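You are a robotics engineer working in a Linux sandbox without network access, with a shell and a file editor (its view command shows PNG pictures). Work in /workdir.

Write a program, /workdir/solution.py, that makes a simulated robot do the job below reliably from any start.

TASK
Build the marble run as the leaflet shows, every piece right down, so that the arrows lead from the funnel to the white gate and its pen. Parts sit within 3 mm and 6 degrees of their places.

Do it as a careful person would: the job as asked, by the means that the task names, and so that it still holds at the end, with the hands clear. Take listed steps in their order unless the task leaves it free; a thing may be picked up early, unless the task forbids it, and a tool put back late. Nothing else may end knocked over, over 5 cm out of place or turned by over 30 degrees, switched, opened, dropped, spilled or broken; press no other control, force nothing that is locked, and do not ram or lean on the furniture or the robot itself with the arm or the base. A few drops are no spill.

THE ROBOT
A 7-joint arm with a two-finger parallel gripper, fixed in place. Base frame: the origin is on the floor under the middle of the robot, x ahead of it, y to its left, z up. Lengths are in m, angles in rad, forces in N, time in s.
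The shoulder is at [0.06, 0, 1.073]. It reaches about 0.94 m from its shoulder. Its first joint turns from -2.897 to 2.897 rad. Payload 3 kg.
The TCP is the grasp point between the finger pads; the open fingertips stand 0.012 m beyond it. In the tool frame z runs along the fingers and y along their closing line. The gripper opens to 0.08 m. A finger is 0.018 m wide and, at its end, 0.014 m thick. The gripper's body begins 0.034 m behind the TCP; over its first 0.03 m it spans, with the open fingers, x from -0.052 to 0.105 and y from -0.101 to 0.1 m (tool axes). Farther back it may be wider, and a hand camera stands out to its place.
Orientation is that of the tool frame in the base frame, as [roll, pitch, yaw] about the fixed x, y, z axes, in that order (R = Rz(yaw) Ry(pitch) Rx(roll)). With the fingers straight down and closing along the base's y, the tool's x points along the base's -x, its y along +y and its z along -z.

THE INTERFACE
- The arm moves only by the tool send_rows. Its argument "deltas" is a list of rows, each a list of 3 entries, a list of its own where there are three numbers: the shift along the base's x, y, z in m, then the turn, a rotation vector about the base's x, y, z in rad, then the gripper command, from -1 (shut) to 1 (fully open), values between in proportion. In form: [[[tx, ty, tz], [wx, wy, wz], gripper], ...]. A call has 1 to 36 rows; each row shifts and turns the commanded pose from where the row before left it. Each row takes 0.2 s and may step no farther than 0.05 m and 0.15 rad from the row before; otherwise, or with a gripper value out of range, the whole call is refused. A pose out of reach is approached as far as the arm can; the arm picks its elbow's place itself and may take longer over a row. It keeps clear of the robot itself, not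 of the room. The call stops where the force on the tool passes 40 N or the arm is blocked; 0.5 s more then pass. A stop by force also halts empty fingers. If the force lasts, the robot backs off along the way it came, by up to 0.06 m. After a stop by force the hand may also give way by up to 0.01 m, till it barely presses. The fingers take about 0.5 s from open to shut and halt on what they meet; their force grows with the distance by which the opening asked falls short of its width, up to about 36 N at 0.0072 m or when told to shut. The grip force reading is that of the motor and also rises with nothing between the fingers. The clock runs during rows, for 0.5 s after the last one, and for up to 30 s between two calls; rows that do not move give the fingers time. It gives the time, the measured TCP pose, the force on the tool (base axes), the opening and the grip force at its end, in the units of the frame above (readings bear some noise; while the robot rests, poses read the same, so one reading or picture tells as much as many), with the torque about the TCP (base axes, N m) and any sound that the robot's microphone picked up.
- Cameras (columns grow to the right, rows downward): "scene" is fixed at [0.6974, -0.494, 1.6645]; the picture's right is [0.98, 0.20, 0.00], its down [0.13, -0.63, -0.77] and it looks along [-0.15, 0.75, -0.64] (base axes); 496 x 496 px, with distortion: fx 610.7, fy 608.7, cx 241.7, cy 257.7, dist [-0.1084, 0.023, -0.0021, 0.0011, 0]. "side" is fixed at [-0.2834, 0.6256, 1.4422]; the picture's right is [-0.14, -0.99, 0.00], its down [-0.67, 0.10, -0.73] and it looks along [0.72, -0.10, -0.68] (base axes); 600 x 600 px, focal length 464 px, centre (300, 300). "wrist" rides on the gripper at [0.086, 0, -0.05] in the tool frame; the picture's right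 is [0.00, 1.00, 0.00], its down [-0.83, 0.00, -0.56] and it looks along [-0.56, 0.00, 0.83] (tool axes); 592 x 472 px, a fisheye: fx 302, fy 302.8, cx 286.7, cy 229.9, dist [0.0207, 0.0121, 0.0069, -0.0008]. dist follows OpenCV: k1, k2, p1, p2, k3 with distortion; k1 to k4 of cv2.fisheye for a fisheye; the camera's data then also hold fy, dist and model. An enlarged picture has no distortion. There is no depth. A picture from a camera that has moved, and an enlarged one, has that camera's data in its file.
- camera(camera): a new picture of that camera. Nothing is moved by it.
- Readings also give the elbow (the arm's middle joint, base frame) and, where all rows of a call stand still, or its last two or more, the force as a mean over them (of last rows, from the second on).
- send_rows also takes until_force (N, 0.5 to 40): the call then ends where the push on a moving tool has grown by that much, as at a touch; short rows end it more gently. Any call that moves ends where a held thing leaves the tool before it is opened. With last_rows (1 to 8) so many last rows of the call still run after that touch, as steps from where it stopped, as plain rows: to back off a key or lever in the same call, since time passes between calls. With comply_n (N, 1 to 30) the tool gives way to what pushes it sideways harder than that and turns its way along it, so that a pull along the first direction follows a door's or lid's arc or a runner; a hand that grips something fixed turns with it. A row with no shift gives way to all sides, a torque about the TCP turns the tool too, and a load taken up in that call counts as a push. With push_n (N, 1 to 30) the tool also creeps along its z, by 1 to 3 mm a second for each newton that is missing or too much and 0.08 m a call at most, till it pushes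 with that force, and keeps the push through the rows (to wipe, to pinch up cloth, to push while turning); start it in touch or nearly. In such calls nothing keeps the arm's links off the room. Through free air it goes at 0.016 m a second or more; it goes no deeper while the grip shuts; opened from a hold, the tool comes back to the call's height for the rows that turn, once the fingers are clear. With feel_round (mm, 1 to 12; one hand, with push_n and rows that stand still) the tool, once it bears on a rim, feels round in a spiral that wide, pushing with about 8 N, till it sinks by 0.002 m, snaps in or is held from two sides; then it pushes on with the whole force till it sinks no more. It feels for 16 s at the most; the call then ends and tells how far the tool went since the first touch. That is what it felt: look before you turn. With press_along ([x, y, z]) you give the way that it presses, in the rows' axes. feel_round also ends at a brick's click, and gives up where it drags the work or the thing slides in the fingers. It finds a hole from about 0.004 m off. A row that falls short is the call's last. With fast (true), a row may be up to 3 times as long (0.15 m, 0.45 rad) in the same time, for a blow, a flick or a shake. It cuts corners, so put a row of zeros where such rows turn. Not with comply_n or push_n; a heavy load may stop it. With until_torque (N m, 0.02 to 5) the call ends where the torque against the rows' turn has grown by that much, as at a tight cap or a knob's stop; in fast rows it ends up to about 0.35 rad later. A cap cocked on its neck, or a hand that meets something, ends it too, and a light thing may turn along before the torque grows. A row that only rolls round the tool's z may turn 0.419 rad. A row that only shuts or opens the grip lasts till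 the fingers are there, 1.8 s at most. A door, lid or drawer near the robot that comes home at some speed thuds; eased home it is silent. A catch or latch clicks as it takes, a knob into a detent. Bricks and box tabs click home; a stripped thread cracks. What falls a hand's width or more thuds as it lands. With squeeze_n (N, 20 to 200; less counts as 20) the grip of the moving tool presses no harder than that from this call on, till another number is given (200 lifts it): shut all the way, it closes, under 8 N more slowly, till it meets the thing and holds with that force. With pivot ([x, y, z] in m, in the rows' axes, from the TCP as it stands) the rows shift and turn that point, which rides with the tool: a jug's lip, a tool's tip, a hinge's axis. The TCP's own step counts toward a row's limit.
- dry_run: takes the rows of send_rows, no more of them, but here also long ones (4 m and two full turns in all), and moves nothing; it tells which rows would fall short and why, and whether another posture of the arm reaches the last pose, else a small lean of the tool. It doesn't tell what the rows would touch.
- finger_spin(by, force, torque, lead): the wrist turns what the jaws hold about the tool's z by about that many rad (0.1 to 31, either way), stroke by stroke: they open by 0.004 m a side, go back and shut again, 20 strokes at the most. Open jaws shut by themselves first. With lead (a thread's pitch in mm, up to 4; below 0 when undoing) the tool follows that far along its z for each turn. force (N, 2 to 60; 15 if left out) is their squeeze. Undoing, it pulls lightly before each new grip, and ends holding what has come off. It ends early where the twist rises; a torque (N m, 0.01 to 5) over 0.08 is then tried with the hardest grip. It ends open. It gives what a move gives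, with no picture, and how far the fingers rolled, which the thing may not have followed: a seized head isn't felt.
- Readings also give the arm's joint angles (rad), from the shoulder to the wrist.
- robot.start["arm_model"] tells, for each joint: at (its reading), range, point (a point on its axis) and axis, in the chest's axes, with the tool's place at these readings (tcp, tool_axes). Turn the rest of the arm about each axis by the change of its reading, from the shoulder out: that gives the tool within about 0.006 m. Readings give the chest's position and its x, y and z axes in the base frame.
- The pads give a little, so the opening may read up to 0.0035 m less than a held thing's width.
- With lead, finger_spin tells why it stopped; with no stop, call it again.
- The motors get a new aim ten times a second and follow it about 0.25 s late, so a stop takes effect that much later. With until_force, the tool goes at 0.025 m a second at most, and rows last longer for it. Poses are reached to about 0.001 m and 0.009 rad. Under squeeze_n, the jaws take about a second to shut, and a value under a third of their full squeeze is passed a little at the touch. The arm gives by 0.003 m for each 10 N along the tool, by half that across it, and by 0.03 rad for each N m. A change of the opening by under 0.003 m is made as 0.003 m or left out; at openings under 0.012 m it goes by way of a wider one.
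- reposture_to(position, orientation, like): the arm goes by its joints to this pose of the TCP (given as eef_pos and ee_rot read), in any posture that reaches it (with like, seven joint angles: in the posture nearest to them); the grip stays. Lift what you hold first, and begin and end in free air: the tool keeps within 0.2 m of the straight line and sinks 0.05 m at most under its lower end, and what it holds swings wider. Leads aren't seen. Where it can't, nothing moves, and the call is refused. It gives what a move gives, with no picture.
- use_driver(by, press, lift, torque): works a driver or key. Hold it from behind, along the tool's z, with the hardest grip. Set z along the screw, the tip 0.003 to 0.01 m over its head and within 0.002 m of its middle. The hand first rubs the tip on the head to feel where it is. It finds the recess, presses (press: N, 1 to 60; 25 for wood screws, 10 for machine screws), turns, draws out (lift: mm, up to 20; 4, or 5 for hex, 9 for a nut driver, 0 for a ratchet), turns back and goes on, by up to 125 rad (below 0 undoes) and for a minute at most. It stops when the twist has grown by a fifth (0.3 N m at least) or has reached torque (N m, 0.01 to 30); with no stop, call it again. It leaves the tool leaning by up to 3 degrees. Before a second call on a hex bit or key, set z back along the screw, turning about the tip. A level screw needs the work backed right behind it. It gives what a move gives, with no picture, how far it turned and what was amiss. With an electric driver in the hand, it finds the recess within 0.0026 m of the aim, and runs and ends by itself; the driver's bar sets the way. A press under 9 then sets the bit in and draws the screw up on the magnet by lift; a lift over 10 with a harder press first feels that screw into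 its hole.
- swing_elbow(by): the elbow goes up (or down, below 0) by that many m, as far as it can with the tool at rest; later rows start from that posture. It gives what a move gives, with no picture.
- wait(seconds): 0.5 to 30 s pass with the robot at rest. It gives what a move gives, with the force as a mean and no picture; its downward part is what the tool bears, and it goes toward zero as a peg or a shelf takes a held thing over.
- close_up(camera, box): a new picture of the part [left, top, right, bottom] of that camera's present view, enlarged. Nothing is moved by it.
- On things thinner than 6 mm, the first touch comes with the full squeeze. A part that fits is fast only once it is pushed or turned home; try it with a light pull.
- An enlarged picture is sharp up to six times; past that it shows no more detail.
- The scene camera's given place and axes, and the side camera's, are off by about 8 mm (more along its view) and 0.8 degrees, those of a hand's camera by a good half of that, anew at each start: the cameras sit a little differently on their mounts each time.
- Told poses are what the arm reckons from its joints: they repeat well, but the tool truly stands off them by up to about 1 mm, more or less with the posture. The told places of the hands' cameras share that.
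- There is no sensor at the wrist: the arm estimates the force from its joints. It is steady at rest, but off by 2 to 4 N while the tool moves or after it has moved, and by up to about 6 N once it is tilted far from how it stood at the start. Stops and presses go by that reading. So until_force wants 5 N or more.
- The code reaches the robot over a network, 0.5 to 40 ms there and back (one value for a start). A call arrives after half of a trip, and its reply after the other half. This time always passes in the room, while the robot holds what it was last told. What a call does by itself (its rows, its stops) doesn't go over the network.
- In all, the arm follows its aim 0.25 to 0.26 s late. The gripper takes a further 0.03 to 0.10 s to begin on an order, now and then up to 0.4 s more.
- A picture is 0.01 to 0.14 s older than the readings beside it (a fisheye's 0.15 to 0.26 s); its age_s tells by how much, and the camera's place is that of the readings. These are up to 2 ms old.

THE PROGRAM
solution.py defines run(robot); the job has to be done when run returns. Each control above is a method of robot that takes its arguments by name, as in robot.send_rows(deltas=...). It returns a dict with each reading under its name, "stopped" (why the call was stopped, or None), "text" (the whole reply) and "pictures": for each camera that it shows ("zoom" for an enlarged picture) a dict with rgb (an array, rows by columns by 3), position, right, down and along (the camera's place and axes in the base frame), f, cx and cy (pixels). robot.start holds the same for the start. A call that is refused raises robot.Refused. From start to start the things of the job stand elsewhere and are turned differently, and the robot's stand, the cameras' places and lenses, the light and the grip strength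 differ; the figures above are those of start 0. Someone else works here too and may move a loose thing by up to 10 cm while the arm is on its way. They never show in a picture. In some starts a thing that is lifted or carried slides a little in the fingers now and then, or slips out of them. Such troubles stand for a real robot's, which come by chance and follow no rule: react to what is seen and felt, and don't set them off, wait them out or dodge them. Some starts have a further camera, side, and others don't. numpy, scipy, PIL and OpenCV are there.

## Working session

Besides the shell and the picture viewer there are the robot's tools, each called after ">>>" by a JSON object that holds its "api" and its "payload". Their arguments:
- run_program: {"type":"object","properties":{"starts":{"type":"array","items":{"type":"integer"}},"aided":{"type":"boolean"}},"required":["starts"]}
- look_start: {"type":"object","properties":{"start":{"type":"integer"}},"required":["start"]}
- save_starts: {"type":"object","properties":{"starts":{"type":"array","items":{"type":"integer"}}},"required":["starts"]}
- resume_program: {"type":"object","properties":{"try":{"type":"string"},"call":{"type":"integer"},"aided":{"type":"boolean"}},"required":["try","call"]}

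Start 0 reads:
clock: 0.0
eef_pos: [0.2495, 0.406, 1.0784]
ee_rot: [-3.141, 0.002, -3.138]
contact_force: [0.0, 0.0, 0.0]
torque: [0.0, 0.0, 0.0]
gripper_width: 0.08
gripper_force: 0.1
joint angles: [1.127, -0.304, 0.007, 2.381, 0.0, 1.065, 1.129]
elbow: [0.053, -0.0139, 1.399]
chest position: [-0.0001, -0.0002, 1.0729]
chest axes: [[1.0, 0.0, 0.0], [0.0, 1.0, 0.0], [0.0, 0.0, 1.0]]
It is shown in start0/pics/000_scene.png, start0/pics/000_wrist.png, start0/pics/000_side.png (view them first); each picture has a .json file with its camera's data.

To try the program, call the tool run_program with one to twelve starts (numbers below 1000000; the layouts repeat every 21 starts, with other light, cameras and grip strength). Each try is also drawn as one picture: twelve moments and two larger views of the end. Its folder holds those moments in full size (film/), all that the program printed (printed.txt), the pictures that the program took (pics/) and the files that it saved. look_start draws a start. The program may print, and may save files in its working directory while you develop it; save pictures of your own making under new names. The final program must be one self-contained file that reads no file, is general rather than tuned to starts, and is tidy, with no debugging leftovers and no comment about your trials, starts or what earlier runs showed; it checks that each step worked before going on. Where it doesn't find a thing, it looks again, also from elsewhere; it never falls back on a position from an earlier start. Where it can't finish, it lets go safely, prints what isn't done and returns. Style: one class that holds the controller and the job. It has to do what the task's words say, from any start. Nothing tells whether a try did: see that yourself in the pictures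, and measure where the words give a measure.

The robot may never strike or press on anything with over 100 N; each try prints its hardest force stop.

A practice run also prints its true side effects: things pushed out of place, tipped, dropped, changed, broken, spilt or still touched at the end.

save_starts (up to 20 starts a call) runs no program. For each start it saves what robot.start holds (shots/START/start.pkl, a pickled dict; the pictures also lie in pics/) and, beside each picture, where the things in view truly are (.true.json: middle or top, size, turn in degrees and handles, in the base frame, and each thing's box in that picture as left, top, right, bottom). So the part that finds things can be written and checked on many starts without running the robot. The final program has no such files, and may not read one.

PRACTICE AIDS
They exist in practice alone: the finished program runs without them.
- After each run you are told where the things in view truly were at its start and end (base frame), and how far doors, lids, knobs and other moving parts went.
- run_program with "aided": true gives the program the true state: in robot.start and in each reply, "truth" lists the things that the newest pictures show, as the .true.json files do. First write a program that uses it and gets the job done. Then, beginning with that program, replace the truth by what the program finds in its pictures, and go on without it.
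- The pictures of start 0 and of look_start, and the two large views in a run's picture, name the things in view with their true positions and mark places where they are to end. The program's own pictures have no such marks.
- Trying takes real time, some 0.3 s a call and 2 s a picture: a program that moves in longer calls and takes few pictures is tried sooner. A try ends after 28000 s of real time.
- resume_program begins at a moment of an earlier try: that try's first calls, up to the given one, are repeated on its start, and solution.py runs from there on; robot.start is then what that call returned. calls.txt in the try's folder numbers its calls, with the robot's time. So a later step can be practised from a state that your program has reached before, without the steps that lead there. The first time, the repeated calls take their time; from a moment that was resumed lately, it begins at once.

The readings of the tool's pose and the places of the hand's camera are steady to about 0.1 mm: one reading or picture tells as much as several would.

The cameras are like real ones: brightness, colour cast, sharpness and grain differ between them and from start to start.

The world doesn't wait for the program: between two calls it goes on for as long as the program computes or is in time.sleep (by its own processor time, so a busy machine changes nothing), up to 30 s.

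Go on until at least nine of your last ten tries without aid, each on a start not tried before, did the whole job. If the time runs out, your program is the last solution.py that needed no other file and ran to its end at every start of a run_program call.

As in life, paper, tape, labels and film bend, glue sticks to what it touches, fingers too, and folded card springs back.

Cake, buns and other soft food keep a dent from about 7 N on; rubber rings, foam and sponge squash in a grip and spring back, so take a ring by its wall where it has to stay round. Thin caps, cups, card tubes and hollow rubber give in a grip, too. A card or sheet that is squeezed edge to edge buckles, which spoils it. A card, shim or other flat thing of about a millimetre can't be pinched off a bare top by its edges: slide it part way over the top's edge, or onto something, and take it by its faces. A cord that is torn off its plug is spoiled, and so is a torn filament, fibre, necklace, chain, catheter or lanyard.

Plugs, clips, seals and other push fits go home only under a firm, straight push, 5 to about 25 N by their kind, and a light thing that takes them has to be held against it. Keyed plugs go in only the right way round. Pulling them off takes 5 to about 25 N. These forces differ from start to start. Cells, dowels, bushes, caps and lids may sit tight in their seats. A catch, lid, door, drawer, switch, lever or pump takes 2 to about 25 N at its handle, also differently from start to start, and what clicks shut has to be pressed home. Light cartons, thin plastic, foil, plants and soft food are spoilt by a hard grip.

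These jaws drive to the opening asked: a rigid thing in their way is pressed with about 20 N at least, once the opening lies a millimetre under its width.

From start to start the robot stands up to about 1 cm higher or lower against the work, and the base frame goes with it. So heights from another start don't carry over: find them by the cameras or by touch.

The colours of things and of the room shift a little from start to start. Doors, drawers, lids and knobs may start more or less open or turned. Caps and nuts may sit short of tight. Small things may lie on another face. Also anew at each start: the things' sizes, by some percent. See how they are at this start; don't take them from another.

```bash
cd /workdir && ls -laR . | head -50 && cat start0/pics/*.json; nproc; free -g; python3 -c "import cv2, scipy, numpy; print(cv2.__version__, scipy.__version__, numpy.__version__)"; python3 --version; pip list 2>/dev/null
```

```text
.:
total 16
drwxr-xr-x  4 agent agent 4096 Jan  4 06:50 .
drwxr-xr-x 22 root  root  4096 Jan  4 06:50 ..
drwxr-xr-x  2 agent agent 4096 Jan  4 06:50 pics
drwxr-xr-x  3 agent agent 4096 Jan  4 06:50 start0

./pics:
total 8
drwxr-xr-x 2 agent agent 4096 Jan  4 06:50 .
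drwxr-xr-x 4 agent agent 4096 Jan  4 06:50 ..

./start0:
total 12
drwxr-xr-x 3 agent agent 4096 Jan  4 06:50 .
drwxr-xr-x 4 agent agent 4096 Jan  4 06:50 ..
drwxr-xr-x 2 agent agent 4096 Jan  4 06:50 pics

./start0/pics:
total 1456
drwxr-xr-x 2 agent agent   4096 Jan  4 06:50 .
drwxr-xr-x 3 agent agent   4096 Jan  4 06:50 ..
-rw-r--r-- 1 agent agent    275 Jan  1  1970 000_scene.json
-rw-r--r-- 1 agent agent 414089 Jan  1  1970 000_scene.png
-rw-r--r-- 1 agent agent    199 Jan  1  1970 000_side.json
-rw-r--r-- 1 agent agent 598404 Jan  1  1970 000_side.png
-rw-r--r-- 1 agent agent    269 Jan  1  1970 000_wrist.json
-rw-r--r-- 1 agent agent 447816 Jan  1  1970 000_wrist.png
{"position": [0.6974, -0.494, 1.6645], "right": [0.9796, 0.2009, 0.0], "down": [0.1285, -0.6268, -0.7685], "along": [-0.1544, 0.7528, -0.6398], "f": 610.7, "cx": 241.7, "cy": 257.7, "fy": 608.7, "dist": [-0.1084, 0.023, -0.0021, 0.0011, 0], "model": "radial", "age_s": 0.103}{"position": [-0.2834, 0.6256, 1.4422], "right": [-0.1407, -0.9901, 0.0], "down": [-0.6743, 0.0958, -0.7322], "along": [0.7249, -0.103, -0.6811], "f": 464.4, "cx": 300.0, "cy": 300.0, "age_s": 0.106}{"position": [0.1639, 0.4058, 1.1277], "right": [-0.005, 1.0, 0.0003], "down": [0.8269, 0.0039, 0.5623], "along": [0.5623, 0.0031, -0.8269], "f": 302.0, "cx": 286.7, "cy": 229.9, "fy": 302.8, "dist": [0.0207, 0.0121, 0.0069, -0.0008], "model": "fisheye", "age_s": 0.24}2
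               total        used        free      shared  buff/cache   available
Mem:               3           0           3           0           0           3
Swap:              0           0           0
4.12.0 1.16.1 2.3.5
Python 3.13.15
```

View /workdir/start0/pics/000_scene.png

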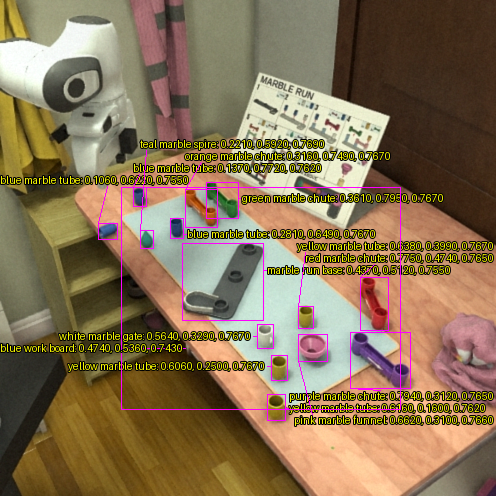

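View /workdir/start0/pics/000_wrist.png

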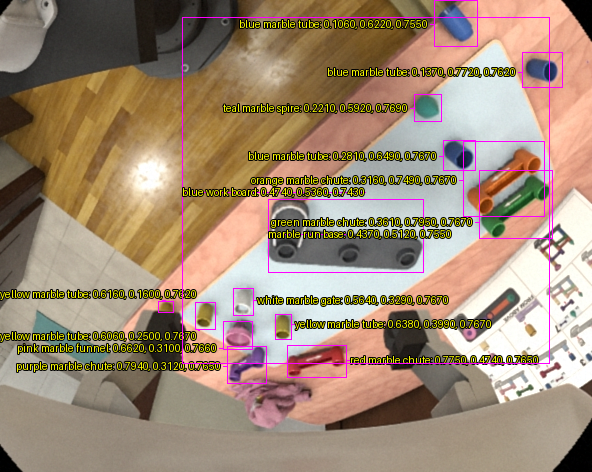

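View /workdir/start0/pics/000_side.png

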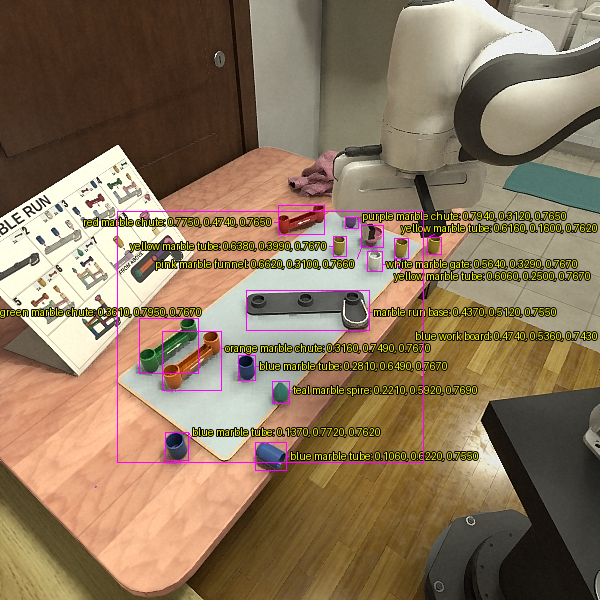

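>>> {"api": "save_starts", "payload": {"starts": [0,1,2,3,4,5,6,7,8,9,10,11,12,13,14,15,16,17,18,19]}}

```text
shots/0: start.pkl, pics/000_scene.true.json, pics/000_wrist.true.json, pics/000_side.true.json
shots/1: start.pkl, pics/000_scene.true.json, pics/000_wrist.true.json, pics/000_side.true.json
shots/2: start.pkl, pics/000_scene.true.json, pics/000_wrist.true.json, pics/000_side.true.json
shots/3: start.pkl, pics/000_scene.true.json, pics/000_wrist.true.json, pics/000_side.true.json
shots/4: start.pkl, pics/000_scene.true.json, pics/000_wrist.true.json, pics/000_side.true.json
shots/5: start.pkl, pics/000_scene.true.json, pics/000_wrist.true.json, pics/000_side.true.json
shots/6: start.pkl, pics/000_scene.true.json, pics/000_wrist.true.json, pics/000_side.true.json
shots/7: start.pkl, pics/000_scene.true.json, pics/000_wrist.true.json, pics/000_side.true.json
shots/8: start.pkl, pics/000_scene.true.json, pics/000_wrist.true.json, pics/000_side.true.json
shots/9: start.pkl, pics/000_scene.true.json, pics/000_wrist.true.json, pics/000_side.true.json
shots/10: start.pkl, pics/000_scene.true.json, pics/000_wrist.true.json, pics/000_side.true.json
shots/11: start.pkl, pics/000_scene.true.json, pics/000_wrist.true.json, pics/000_side.true.json
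shots/12: start.pkl, pics/000_scene.true.json, pics/000_wrist.true.json, pics/000_side.true.json
shots/13: start.pkl, pics/000_scene.true.json, pics/000_wrist.true.json, pics/000_side.true.json
shots/14: start.pkl, pics/000_scene.true.json, pics/000_wrist.true.json, pics/000_side.true.json
shots/15: start.pkl, pics/000_scene.true.json, pics/000_wrist.true.json, pics/000_side.true.json
shots/16: start.pkl, pics/000_scene.true.json, pics/000_wrist.true.json, pics/000_side.true.json
shots/17: start.pkl, pics/000_scene.true.json, pics/000_wrist.true.json, pics/000_side.true.json
shots/18: start.pkl, pics/000_scene.true.json, pics/000_wrist.true.json, pics/000_side.true.json
shots/19: start.pkl, pics/000_scene.true.json, pics/000_wrist.true.json, pics/000_side.true.json
```

>>> {"api": "save_starts", "payload": {"starts": [20,21,22,23,24,25,26,27,28,29,30,31,32,33,34,35,36,37,38,39]}}

```text
shots/20: start.pkl, pics/000_scene.true.json, pics/000_wrist.true.json, pics/000_side.true.json
shots/21: start.pkl, pics/000_scene.true.json, pics/000_wrist.true.json, pics/000_side.true.json
shots/22: start.pkl, pics/000_scene.true.json, pics/000_wrist.true.json, pics/000_side.true.json
shots/23: start.pkl, pics/000_scene.true.json, pics/000_wrist.true.json, pics/000_side.true.json
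shots/24: start.pkl, pics/000_scene.true.json, pics/000_wrist.true.json, pics/000_side.true.json
shots/25: start.pkl, pics/000_scene.true.json, pics/000_wrist.true.json, pics/000_side.true.json
shots/26: start.pkl, pics/000_scene.true.json, pics/000_wrist.true.json, pics/000_side.true.json
shots/27: start.pkl, pics/000_scene.true.json, pics/000_wrist.true.json, pics/000_side.true.json
shots/28: start.pkl, pics/000_scene.true.json, pics/000_wrist.true.json, pics/000_side.true.json
shots/29: start.pkl, pics/000_scene.true.json, pics/000_wrist.true.json, pics/000_side.true.json
shots/30: start.pkl, pics/000_scene.true.json, pics/000_wrist.true.json, pics/000_side.true.json
shots/31: start.pkl, pics/000_scene.true.json, pics/000_wrist.true.json, pics/000_side.true.json
shots/32: start.pkl, pics/000_scene.true.json, pics/000_wrist.true.json, pics/000_side.true.json
shots/33: start.pkl, pics/000_scene.true.json, pics/000_wrist.true.json, pics/000_side.true.json
shots/34: start.pkl, pics/000_scene.true.json, pics/000_wrist.true.json, pics/000_side.true.json
shots/35: start.pkl, pics/000_scene.true.json, pics/000_wrist.true.json, pics/000_side.true.json
shots/36: start.pkl, pics/000_scene.true.json, pics/000_wrist.true.json, pics/000_side.true.json
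shots/37: start.pkl, pics/000_scene.true.json, pics/000_wrist.true.json, pics/000_side.true.json
shots/38: start.pkl, pics/000_scene.true.json, pics/000_wrist.true.json, pics/000_side.true.json
shots/39: start.pkl, pics/000_scene.true.json, pics/000_wrist.true.json, pics/000_side.true.json
```

```bash
cd /workdir && ls -R shots/0; python3 -c "
import pickle, json
d=pickle.load(open('shots/0/start.pkl','rb'))
for k,v in d.items():
    if k=='pictures':
        for c,p in v.items(): print(c,{a:(b if a!='rgb' else b.shape) for a,b in p.items()})
    else: print(k,v)
t=json.load(open('shots/0/pics/000_scene.true.json'))
print(type(t))
for x in t: print(x)
"
```

```text
shots/0:
pics
start.pkl

shots/0/pics:
000_scene.json
000_scene.png
000_scene.true.json
000_side.json
000_side.png
000_side.true.json
000_wrist.json
000_wrist.png
000_wrist.true.json
stopped None
text clock: 0.0
eef_pos: [0.2495, 0.406, 1.0784]
ee_rot: [-3.141, 0.002, -3.138]
contact_force: [0.0, 0.0, 0.0]
torque: [0.0, 0.0, 0.0]
gripper_width: 0.08
gripper_force: 0.1
joint angles: [1.127, -0.304, 0.007, 2.381, 0.0, 1.065, 1.129]
elbow: [0.053, -0.0139, 1.399]
chest position: [-0.0001, -0.0002, 1.0729]
chest axes: [[1.0, 0.0, 0.0], [0.0, 1.0, 0.0], [0.0, 0.0, 1.0]]
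clock 0.0
eef_pos [0.2495, 0.406, 1.0784]
ee_rot [-3.141, 0.002, -3.138]
contact_force [0.0, 0.0, 0.0]
torque [0.0, 0.0, 0.0]
gripper_width 0.08
gripper_force 0.1
joint angles [1.127, -0.304, 0.007, 2.381, 0.0, 1.065, 1.129]
elbow [0.053, -0.0139, 1.399]
chest position [-0.0001, -0.0002, 1.0729]
chest axes [[1.0, 0.0, 0.0], [0.0, 1.0, 0.0], [0.0, 0.0, 1.0]]
scene {'position': array([ 0.6974, -0.494 ,  1.6645]), 'right': array([0.9796, 0.2009, 0.    ]), 'down': array([ 0.1285, -0.6268, -0.7685]), 'along': array([-0.1544,  0.7528, -0.6398]), 'f': 610.7, 'cx': 241.7, 'cy': 257.7, 'fy': 608.7, 'dist': array([-0.1084,  0.023 , -0.0021,  0.0011,  0.    ]), 'model': 'radial', 'age_s': 0.103, 'rgb': (496, 496, 3)}
wrist {'position': array([0.1639, 0.4058, 1.1277]), 'right': array([-5.e-03,  1.e+00,  3.e-04]), 'down': array([0.8269, 0.0039, 0.5623]), 'along': array([ 0.5623,  0.0031, -0.8269]), 'f': 302.0, 'cx': 286.7, 'cy': 229.9, 'fy': 302.8, 'dist': array([ 0.0207,  0.0121,  0.0069, -0.0008]), 'model': 'fisheye', 'age_s': 0.24, 'rgb': (472, 592, 3)}
side {'position': array([-0.2834,  0.6256,  1.4422]), 'right': array([-0.1407, -0.9901,  0.    ]), 'down': array([-0.6743,  0.0958, -0.7322]), 'along': array([ 0.7249, -0.103 , -0.6811]), 'f': 464.4, 'cx': 300.0, 'cy': 300.0, 'age_s': 0.106, 'rgb': (600, 600, 3)}
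arm_model {'at': [1.12678, -0.30386, 0.0075, 2.38063, 0.00052, 1.0643, 1.12958], 'range': [[-2.86234, 2.86234], [-1.72788, 1.72788], [-2.86234, 2.86234], [0.10472, 3.03687], [-2.86234, 2.86234], [-0.57596, 3.12414], [-3.64774, 2.07694]], 'point': [[0.06, 0.0, 0.0], [0.06, 0.0, 0.0], [0.0194, -0.0854, 0.3015], [0.0527, -0.014, 0.3262], [0.2119, 0.3264, 0.2122], [0.2119, 0.3264, 0.2122], [0.2494, 0.4061, 0.1053]], 'axis': [[0.0, 0.0, 1.0], [-0.903, 0.4296, 0.0], [-0.1285, -0.2701, 0.9542], [-0.9061, 0.4232, -0.0022], [0.3711, 0.792, -0.4847], [-0.9059, 0.4234, -0.0017], [0.0018, -0.0003, -1.0]], 'slides': [False, False, False, False, False, False, False], 'tcp': [0.2496, 0.4061, 0.0053], 'tool_axes': [[-1.0, -0.004, -0.0018], [-0.004, 1.0, -0.0003], [0.0018, -0.0003, -1.0]]}
<class 'dict'>
time_s
things
```

```bash
cd /workdir && python3 -c "
import cv2, numpy as np
for k in range(3):
    ims=[]
    for i in range(k*9,k*9+9):
        im=cv2.imread(f'shots/{i}/pics/000_scene.png'); im=cv2.resize(im,(600,600)); cv2.putText(im,str(i),(10,40),0,1.2,(0,255,255),2); ims.append(im)
    cv2.imwrite(f'/tmp/m{k}.png',np.vstack([np.hstack(ims[j*3:j*3+3]) for j in range(3)]))
"; python3 -c "
import pkgutil
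print([m.name for m in pkgutil.iter_modules() if 'site-packages' in str(m.module_finder)])"; which gcc g++ cc
```

```text
['OpenGL', 'PIL', 'absl', 'etils', 'fsspec', 'glfw', 'importlib_resources', 'mujoco', 'numpy', 'scipy', 'typing_extensions', 'zipp']which: no gcc in (/usr/local/sbin:/usr/local/bin:/usr/sbin:/usr/bin:/sbin:/bin)
which: no g++ in (/usr/local/sbin:/usr/local/bin:/usr/sbin:/usr/bin:/sbin:/bin)
which: no cc in (/usr/local/sbin:/usr/local/bin:/usr/sbin:/usr/bin:/sbin:/bin)
```

```bash
cd /workdir && python3 -c "
import json
for s in (0,1,21):
  t=json.load(open(f'shots/{s}/pics/000_scene.true.json'))
  for x in t['things']: print(x)
  print()
"
```

```text
{'name': 'marble run base', 'centre': [0.437, 0.512, 0.755], 'size': [0.263, 0.118, 0.019], 'yaw': -96.0, 'tilt': 0, 'foot_top_z': [0.746, 0.765], 'box': [182, 243, 263, 320]}
{'name': 'blue marble tube', 'centre': [0.106, 0.622, 0.755], 'size': [0.03, 0.03, 0.042], 'yaw': 132.0, 'tilt': 90, 'foot_top_z': [0.74, 0.77], 'box': [98, 223, 117, 239]}
{'name': 'blue marble tube', 'centre': [0.281, 0.649, 0.767], 'size': [0.03, 0.03, 0.042], 'yaw': -115.0, 'tilt': 0, 'foot_top_z': [0.746, 0.788], 'box': [170, 218, 183, 238]}
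{'name': 'white marble gate', 'centre': [0.564, 0.329, 0.767], 'size': [0.03, 0.03, 0.042], 'yaw': 92.0, 'tilt': 0, 'foot_top_z': [0.746, 0.788], 'box': [257, 324, 273, 348]}
{'name': 'blue marble tube', 'centre': [0.137, 0.772, 0.762], 'size': [0.03, 0.03, 0.042], 'yaw': -143.0, 'tilt': 0, 'foot_top_z': [0.74, 0.783], 'box': [133, 187, 146, 206]}
{'name': 'red marble chute', 'centre': [0.775, 0.474, 0.765], 'size': [0.133, 0.03, 0.042], 'yaw': 107.0, 'tilt': 3, 'foot_top_z': [0.74, 0.79], 'box': [360, 277, 388, 330]}
{'name': 'green marble chute', 'centre': [0.361, 0.795, 0.767], 'size': [0.133, 0.03, 0.042], 'yaw': -44.0, 'tilt': 0, 'foot_top_z': [0.746, 0.788], 'box': [206, 182, 238, 218]}
{'name': 'yellow marble tube', 'centre': [0.616, 0.16, 0.762], 'size': [0.03, 0.03, 0.042], 'yaw': -63.0, 'tilt': 0, 'foot_top_z': [0.74, 0.783], 'box': [267, 394, 285, 420]}
{'name': 'orange marble chute', 'centre': [0.316, 0.749, 0.767], 'size': [0.133, 0.03, 0.042], 'yaw': -44.0, 'tilt': 0, 'foot_top_z': [0.746, 0.788], 'box': [185, 189, 217, 227]}
{'name': 'yellow marble tube', 'centre': [0.606, 0.25, 0.767], 'size': [0.03, 0.03, 0.042], 'yaw': 69.0, 'tilt': 0, 'foot_top_z': [0.746, 0.788], 'box': [271, 355, 287, 380]}
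{'name': 'purple marble chute', 'centre': [0.794, 0.312, 0.765], 'size': [0.133, 0.03, 0.042], 'yaw': -37.0, 'tilt': 3, 'foot_top_z': [0.74, 0.79], 'box': [350, 332, 410, 388]}
{'name': 'teal marble spire', 'centre': [0.221, 0.592, 0.769], 'size': [0.03, 0.03, 0.046], 'yaw': -33.0, 'tilt': 0, 'foot_top_z': [0.746, 0.792], 'box': [140, 230, 153, 248]}
{'name': 'yellow marble tube', 'centre': [0.638, 0.399, 0.767], 'size': [0.03, 0.03, 0.042], 'yaw': -37.0, 'tilt': 0, 'foot_top_z': [0.746, 0.788], 'box': [298, 306, 313, 328]}
{'name': 'pink marble funnel', 'centre': [0.662, 0.31, 0.766], 'size': [0.054, 0.054, 0.04], 'yaw': -44.0, 'tilt': 0, 'foot_top_z': [0.746, 0.786], 'box': [298, 334, 327, 361]}
{'name': 'blue work board', 'centre': [0.474, 0.536, 0.743], 'size': [0.75, 0.287, 0.006], 'yaw': -44.0, 'tilt': 0, 'foot_top_z': [0.74, 0.746], 'box': [121, 187, 400, 409]}

{'name': 'marble run base', 'centre': [0.448, 0.392, 0.765], 'size': [0.295, 0.132, 0.021], 'yaw': -44.0, 'tilt': 0, 'foot_top_z': [0.755, 0.776], 'box': [204, 223, 300, 287]}
{'name': 'blue marble tube', 'centre': [0.236, 0.704, 0.778], 'size': [0.033, 0.033, 0.047], 'yaw': -137.0, 'tilt': 0, 'foot_top_z': [0.755, 0.802], 'box': [125, 304, 141, 323]}
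{'name': 'blue marble tube', 'centre': [0.26, 0.562, 0.778], 'size': [0.033, 0.033, 0.047], 'yaw': 88.0, 'tilt': 0, 'foot_top_z': [0.755, 0.802], 'box': [180, 299, 194, 317]}
{'name': 'white marble gate', 'centre': [0.457, 0.191, 0.778], 'size': [0.033, 0.033, 0.047], 'yaw': -104.0, 'tilt': 0, 'foot_top_z': [0.755, 0.802], 'box': [315, 246, 328, 264]}
{'name': 'blue marble tube', 'centre': [0.144, 0.574, 0.778], 'size': [0.033, 0.033, 0.047], 'yaw': 47.0, 'tilt': 0, 'foot_top_z': [0.755, 0.802], 'box': [168, 339, 184, 358]}
{'name': 'red marble chute', 'centre': [0.676, 0.402, 0.776], 'size': [0.149, 0.033, 0.047], 'yaw': 111.0, 'tilt': 3, 'foot_top_z': [0.749, 0.804], 'box': [230, 187, 273, 213]}
{'name': 'green marble chute', 'centre': [0.387, 0.652, 0.778], 'size': [0.149, 0.033, 0.047], 'yaw': 135.0, 'tilt': 0, 'foot_top_z': [0.755, 0.802], 'box': [138, 249, 184, 288]}
{'name': 'yellow marble tube', 'centre': [0.531, 0.149, 0.778], 'size': [0.033, 0.033, 0.047], 'yaw': 66.0, 'tilt': 0, 'foot_top_z': [0.755, 0.802], 'box': [326, 228, 340, 245]}
{'name': 'orange marble chute', 'centre': [0.577, 0.505, 0.776], 'size': [0.149, 0.033, 0.047], 'yaw': -130.0, 'tilt': 3, 'foot_top_z': [0.749, 0.804], 'box': [199, 204, 237, 239]}
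{'name': 'yellow marble tube', 'centre': [0.427, 0.264, 0.778], 'size': [0.033, 0.033, 0.047], 'yaw': -158.0, 'tilt': 0, 'foot_top_z': [0.755, 0.802], 'box': [291, 253, 303, 270]}
{'name': 'purple marble chute', 'centre': [0.778, 0.171, 0.776], 'size': [0.149, 0.033, 0.047], 'yaw': -47.0, 'tilt': 3, 'foot_top_z': [0.749, 0.804], 'box': [303, 167, 337, 197]}
{'name': 'teal marble spire', 'centre': [0.359, 0.329, 0.781], 'size': [0.034, 0.034, 0.052], 'yaw': -16.0, 'tilt': 0, 'foot_top_z': [0.755, 0.806], 'box': [268, 276, 281, 289]}
{'name': 'yellow marble tube', 'centre': [0.595, 0.254, 0.778], 'size': [0.033, 0.033, 0.047], 'yaw': -67.0, 'tilt': 0, 'foot_top_z': [0.755, 0.802], 'box': [292, 211, 304, 228]}
{'name': 'pink marble funnel', 'centre': [0.656, 0.18, 0.777], 'size': [0.061, 0.061, 0.045], 'yaw': 178.0, 'tilt': 0, 'foot_top_z': [0.755, 0.8], 'box': [311, 196, 330, 215]}

{'name': 'marble run base', 'centre': [0.437, 0.512, 0.755], 'size': [0.263, 0.118, 0.019], 'yaw': -96.0, 'tilt': 0, 'foot_top_z': [0.746, 0.765], 'box': [180, 226, 285, 301]}
{'name': 'blue marble tube', 'centre': [0.106, 0.622, 0.755], 'size': [0.03, 0.03, 0.042], 'yaw': 132.0, 'tilt': 90, 'foot_top_z': [0.74, 0.77], 'box': [155, 159, 172, 172]}
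{'name': 'blue marble tube', 'centre': [0.281, 0.649, 0.767], 'size': [0.03, 0.03, 0.042], 'yaw': -115.0, 'tilt': 0, 'foot_top_z': [0.746, 0.788], 'box': [214, 178, 225, 196]}
{'name': 'white marble gate', 'centre': [0.564, 0.329, 0.767], 'size': [0.03, 0.03, 0.042], 'yaw': 92.0, 'tilt': 0, 'foot_top_z': [0.746, 0.788], 'box': [218, 324, 232, 343]}
{'name': 'blue marble tube', 'centre': [0.137, 0.772, 0.762], 'size': [0.03, 0.03, 0.042], 'yaw': -143.0, 'tilt': 0, 'foot_top_z': [0.74, 0.783], 'box': [203, 130, 214, 148]}
{'name': 'red marble chute', 'centre': [0.775, 0.474, 0.765], 'size': [0.133, 0.03, 0.042], 'yaw': 107.0, 'tilt': 3, 'foot_top_z': [0.74, 0.79], 'box': [328, 313, 358, 371]}
{'name': 'green marble chute', 'centre': [0.361, 0.795, 0.767], 'size': [0.133, 0.03, 0.042], 'yaw': -44.0, 'tilt': 0, 'foot_top_z': [0.746, 0.788], 'box': [269, 147, 288, 193]}
{'name': 'yellow marble tube', 'centre': [0.616, 0.16, 0.762], 'size': [0.03, 0.03, 0.042], 'yaw': -63.0, 'tilt': 0, 'foot_top_z': [0.74, 0.783], 'box': [184, 395, 200, 415]}
{'name': 'orange marble chute', 'centre': [0.316, 0.749, 0.767], 'size': [0.133, 0.03, 0.042], 'yaw': -44.0, 'tilt': 0, 'foot_top_z': [0.746, 0.788], 'box': [246, 149, 263, 195]}
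{'name': 'yellow marble tube', 'centre': [0.606, 0.25, 0.767], 'size': [0.03, 0.03, 0.042], 'yaw': 69.0, 'tilt': 0, 'foot_top_z': [0.746, 0.788], 'box': [209, 360, 224, 380]}
{'name': 'purple marble chute', 'centre': [0.794, 0.312, 0.765], 'size': [0.133, 0.03, 0.042], 'yaw': -37.0, 'tilt': 3, 'foot_top_z': [0.74, 0.79], 'box': [292, 369, 324, 436]}
{'name': 'teal marble spire', 'centre': [0.221, 0.592, 0.769], 'size': [0.03, 0.03, 0.046], 'yaw': -33.0, 'tilt': 0, 'foot_top_z': [0.746, 0.792], 'box': [182, 182, 194, 198]}
{'name': 'yellow marble tube', 'centre': [0.638, 0.399, 0.767], 'size': [0.03, 0.03, 0.042], 'yaw': -37.0, 'tilt': 0, 'foot_top_z': [0.746, 0.788], 'box': [265, 320, 280, 340]}
{'name': 'pink marble funnel', 'centre': [0.662, 0.31, 0.766], 'size': [0.054, 0.054, 0.04], 'yaw': -44.0, 'tilt': 0, 'foot_top_z': [0.746, 0.786], 'box': [243, 350, 269, 376]}
```

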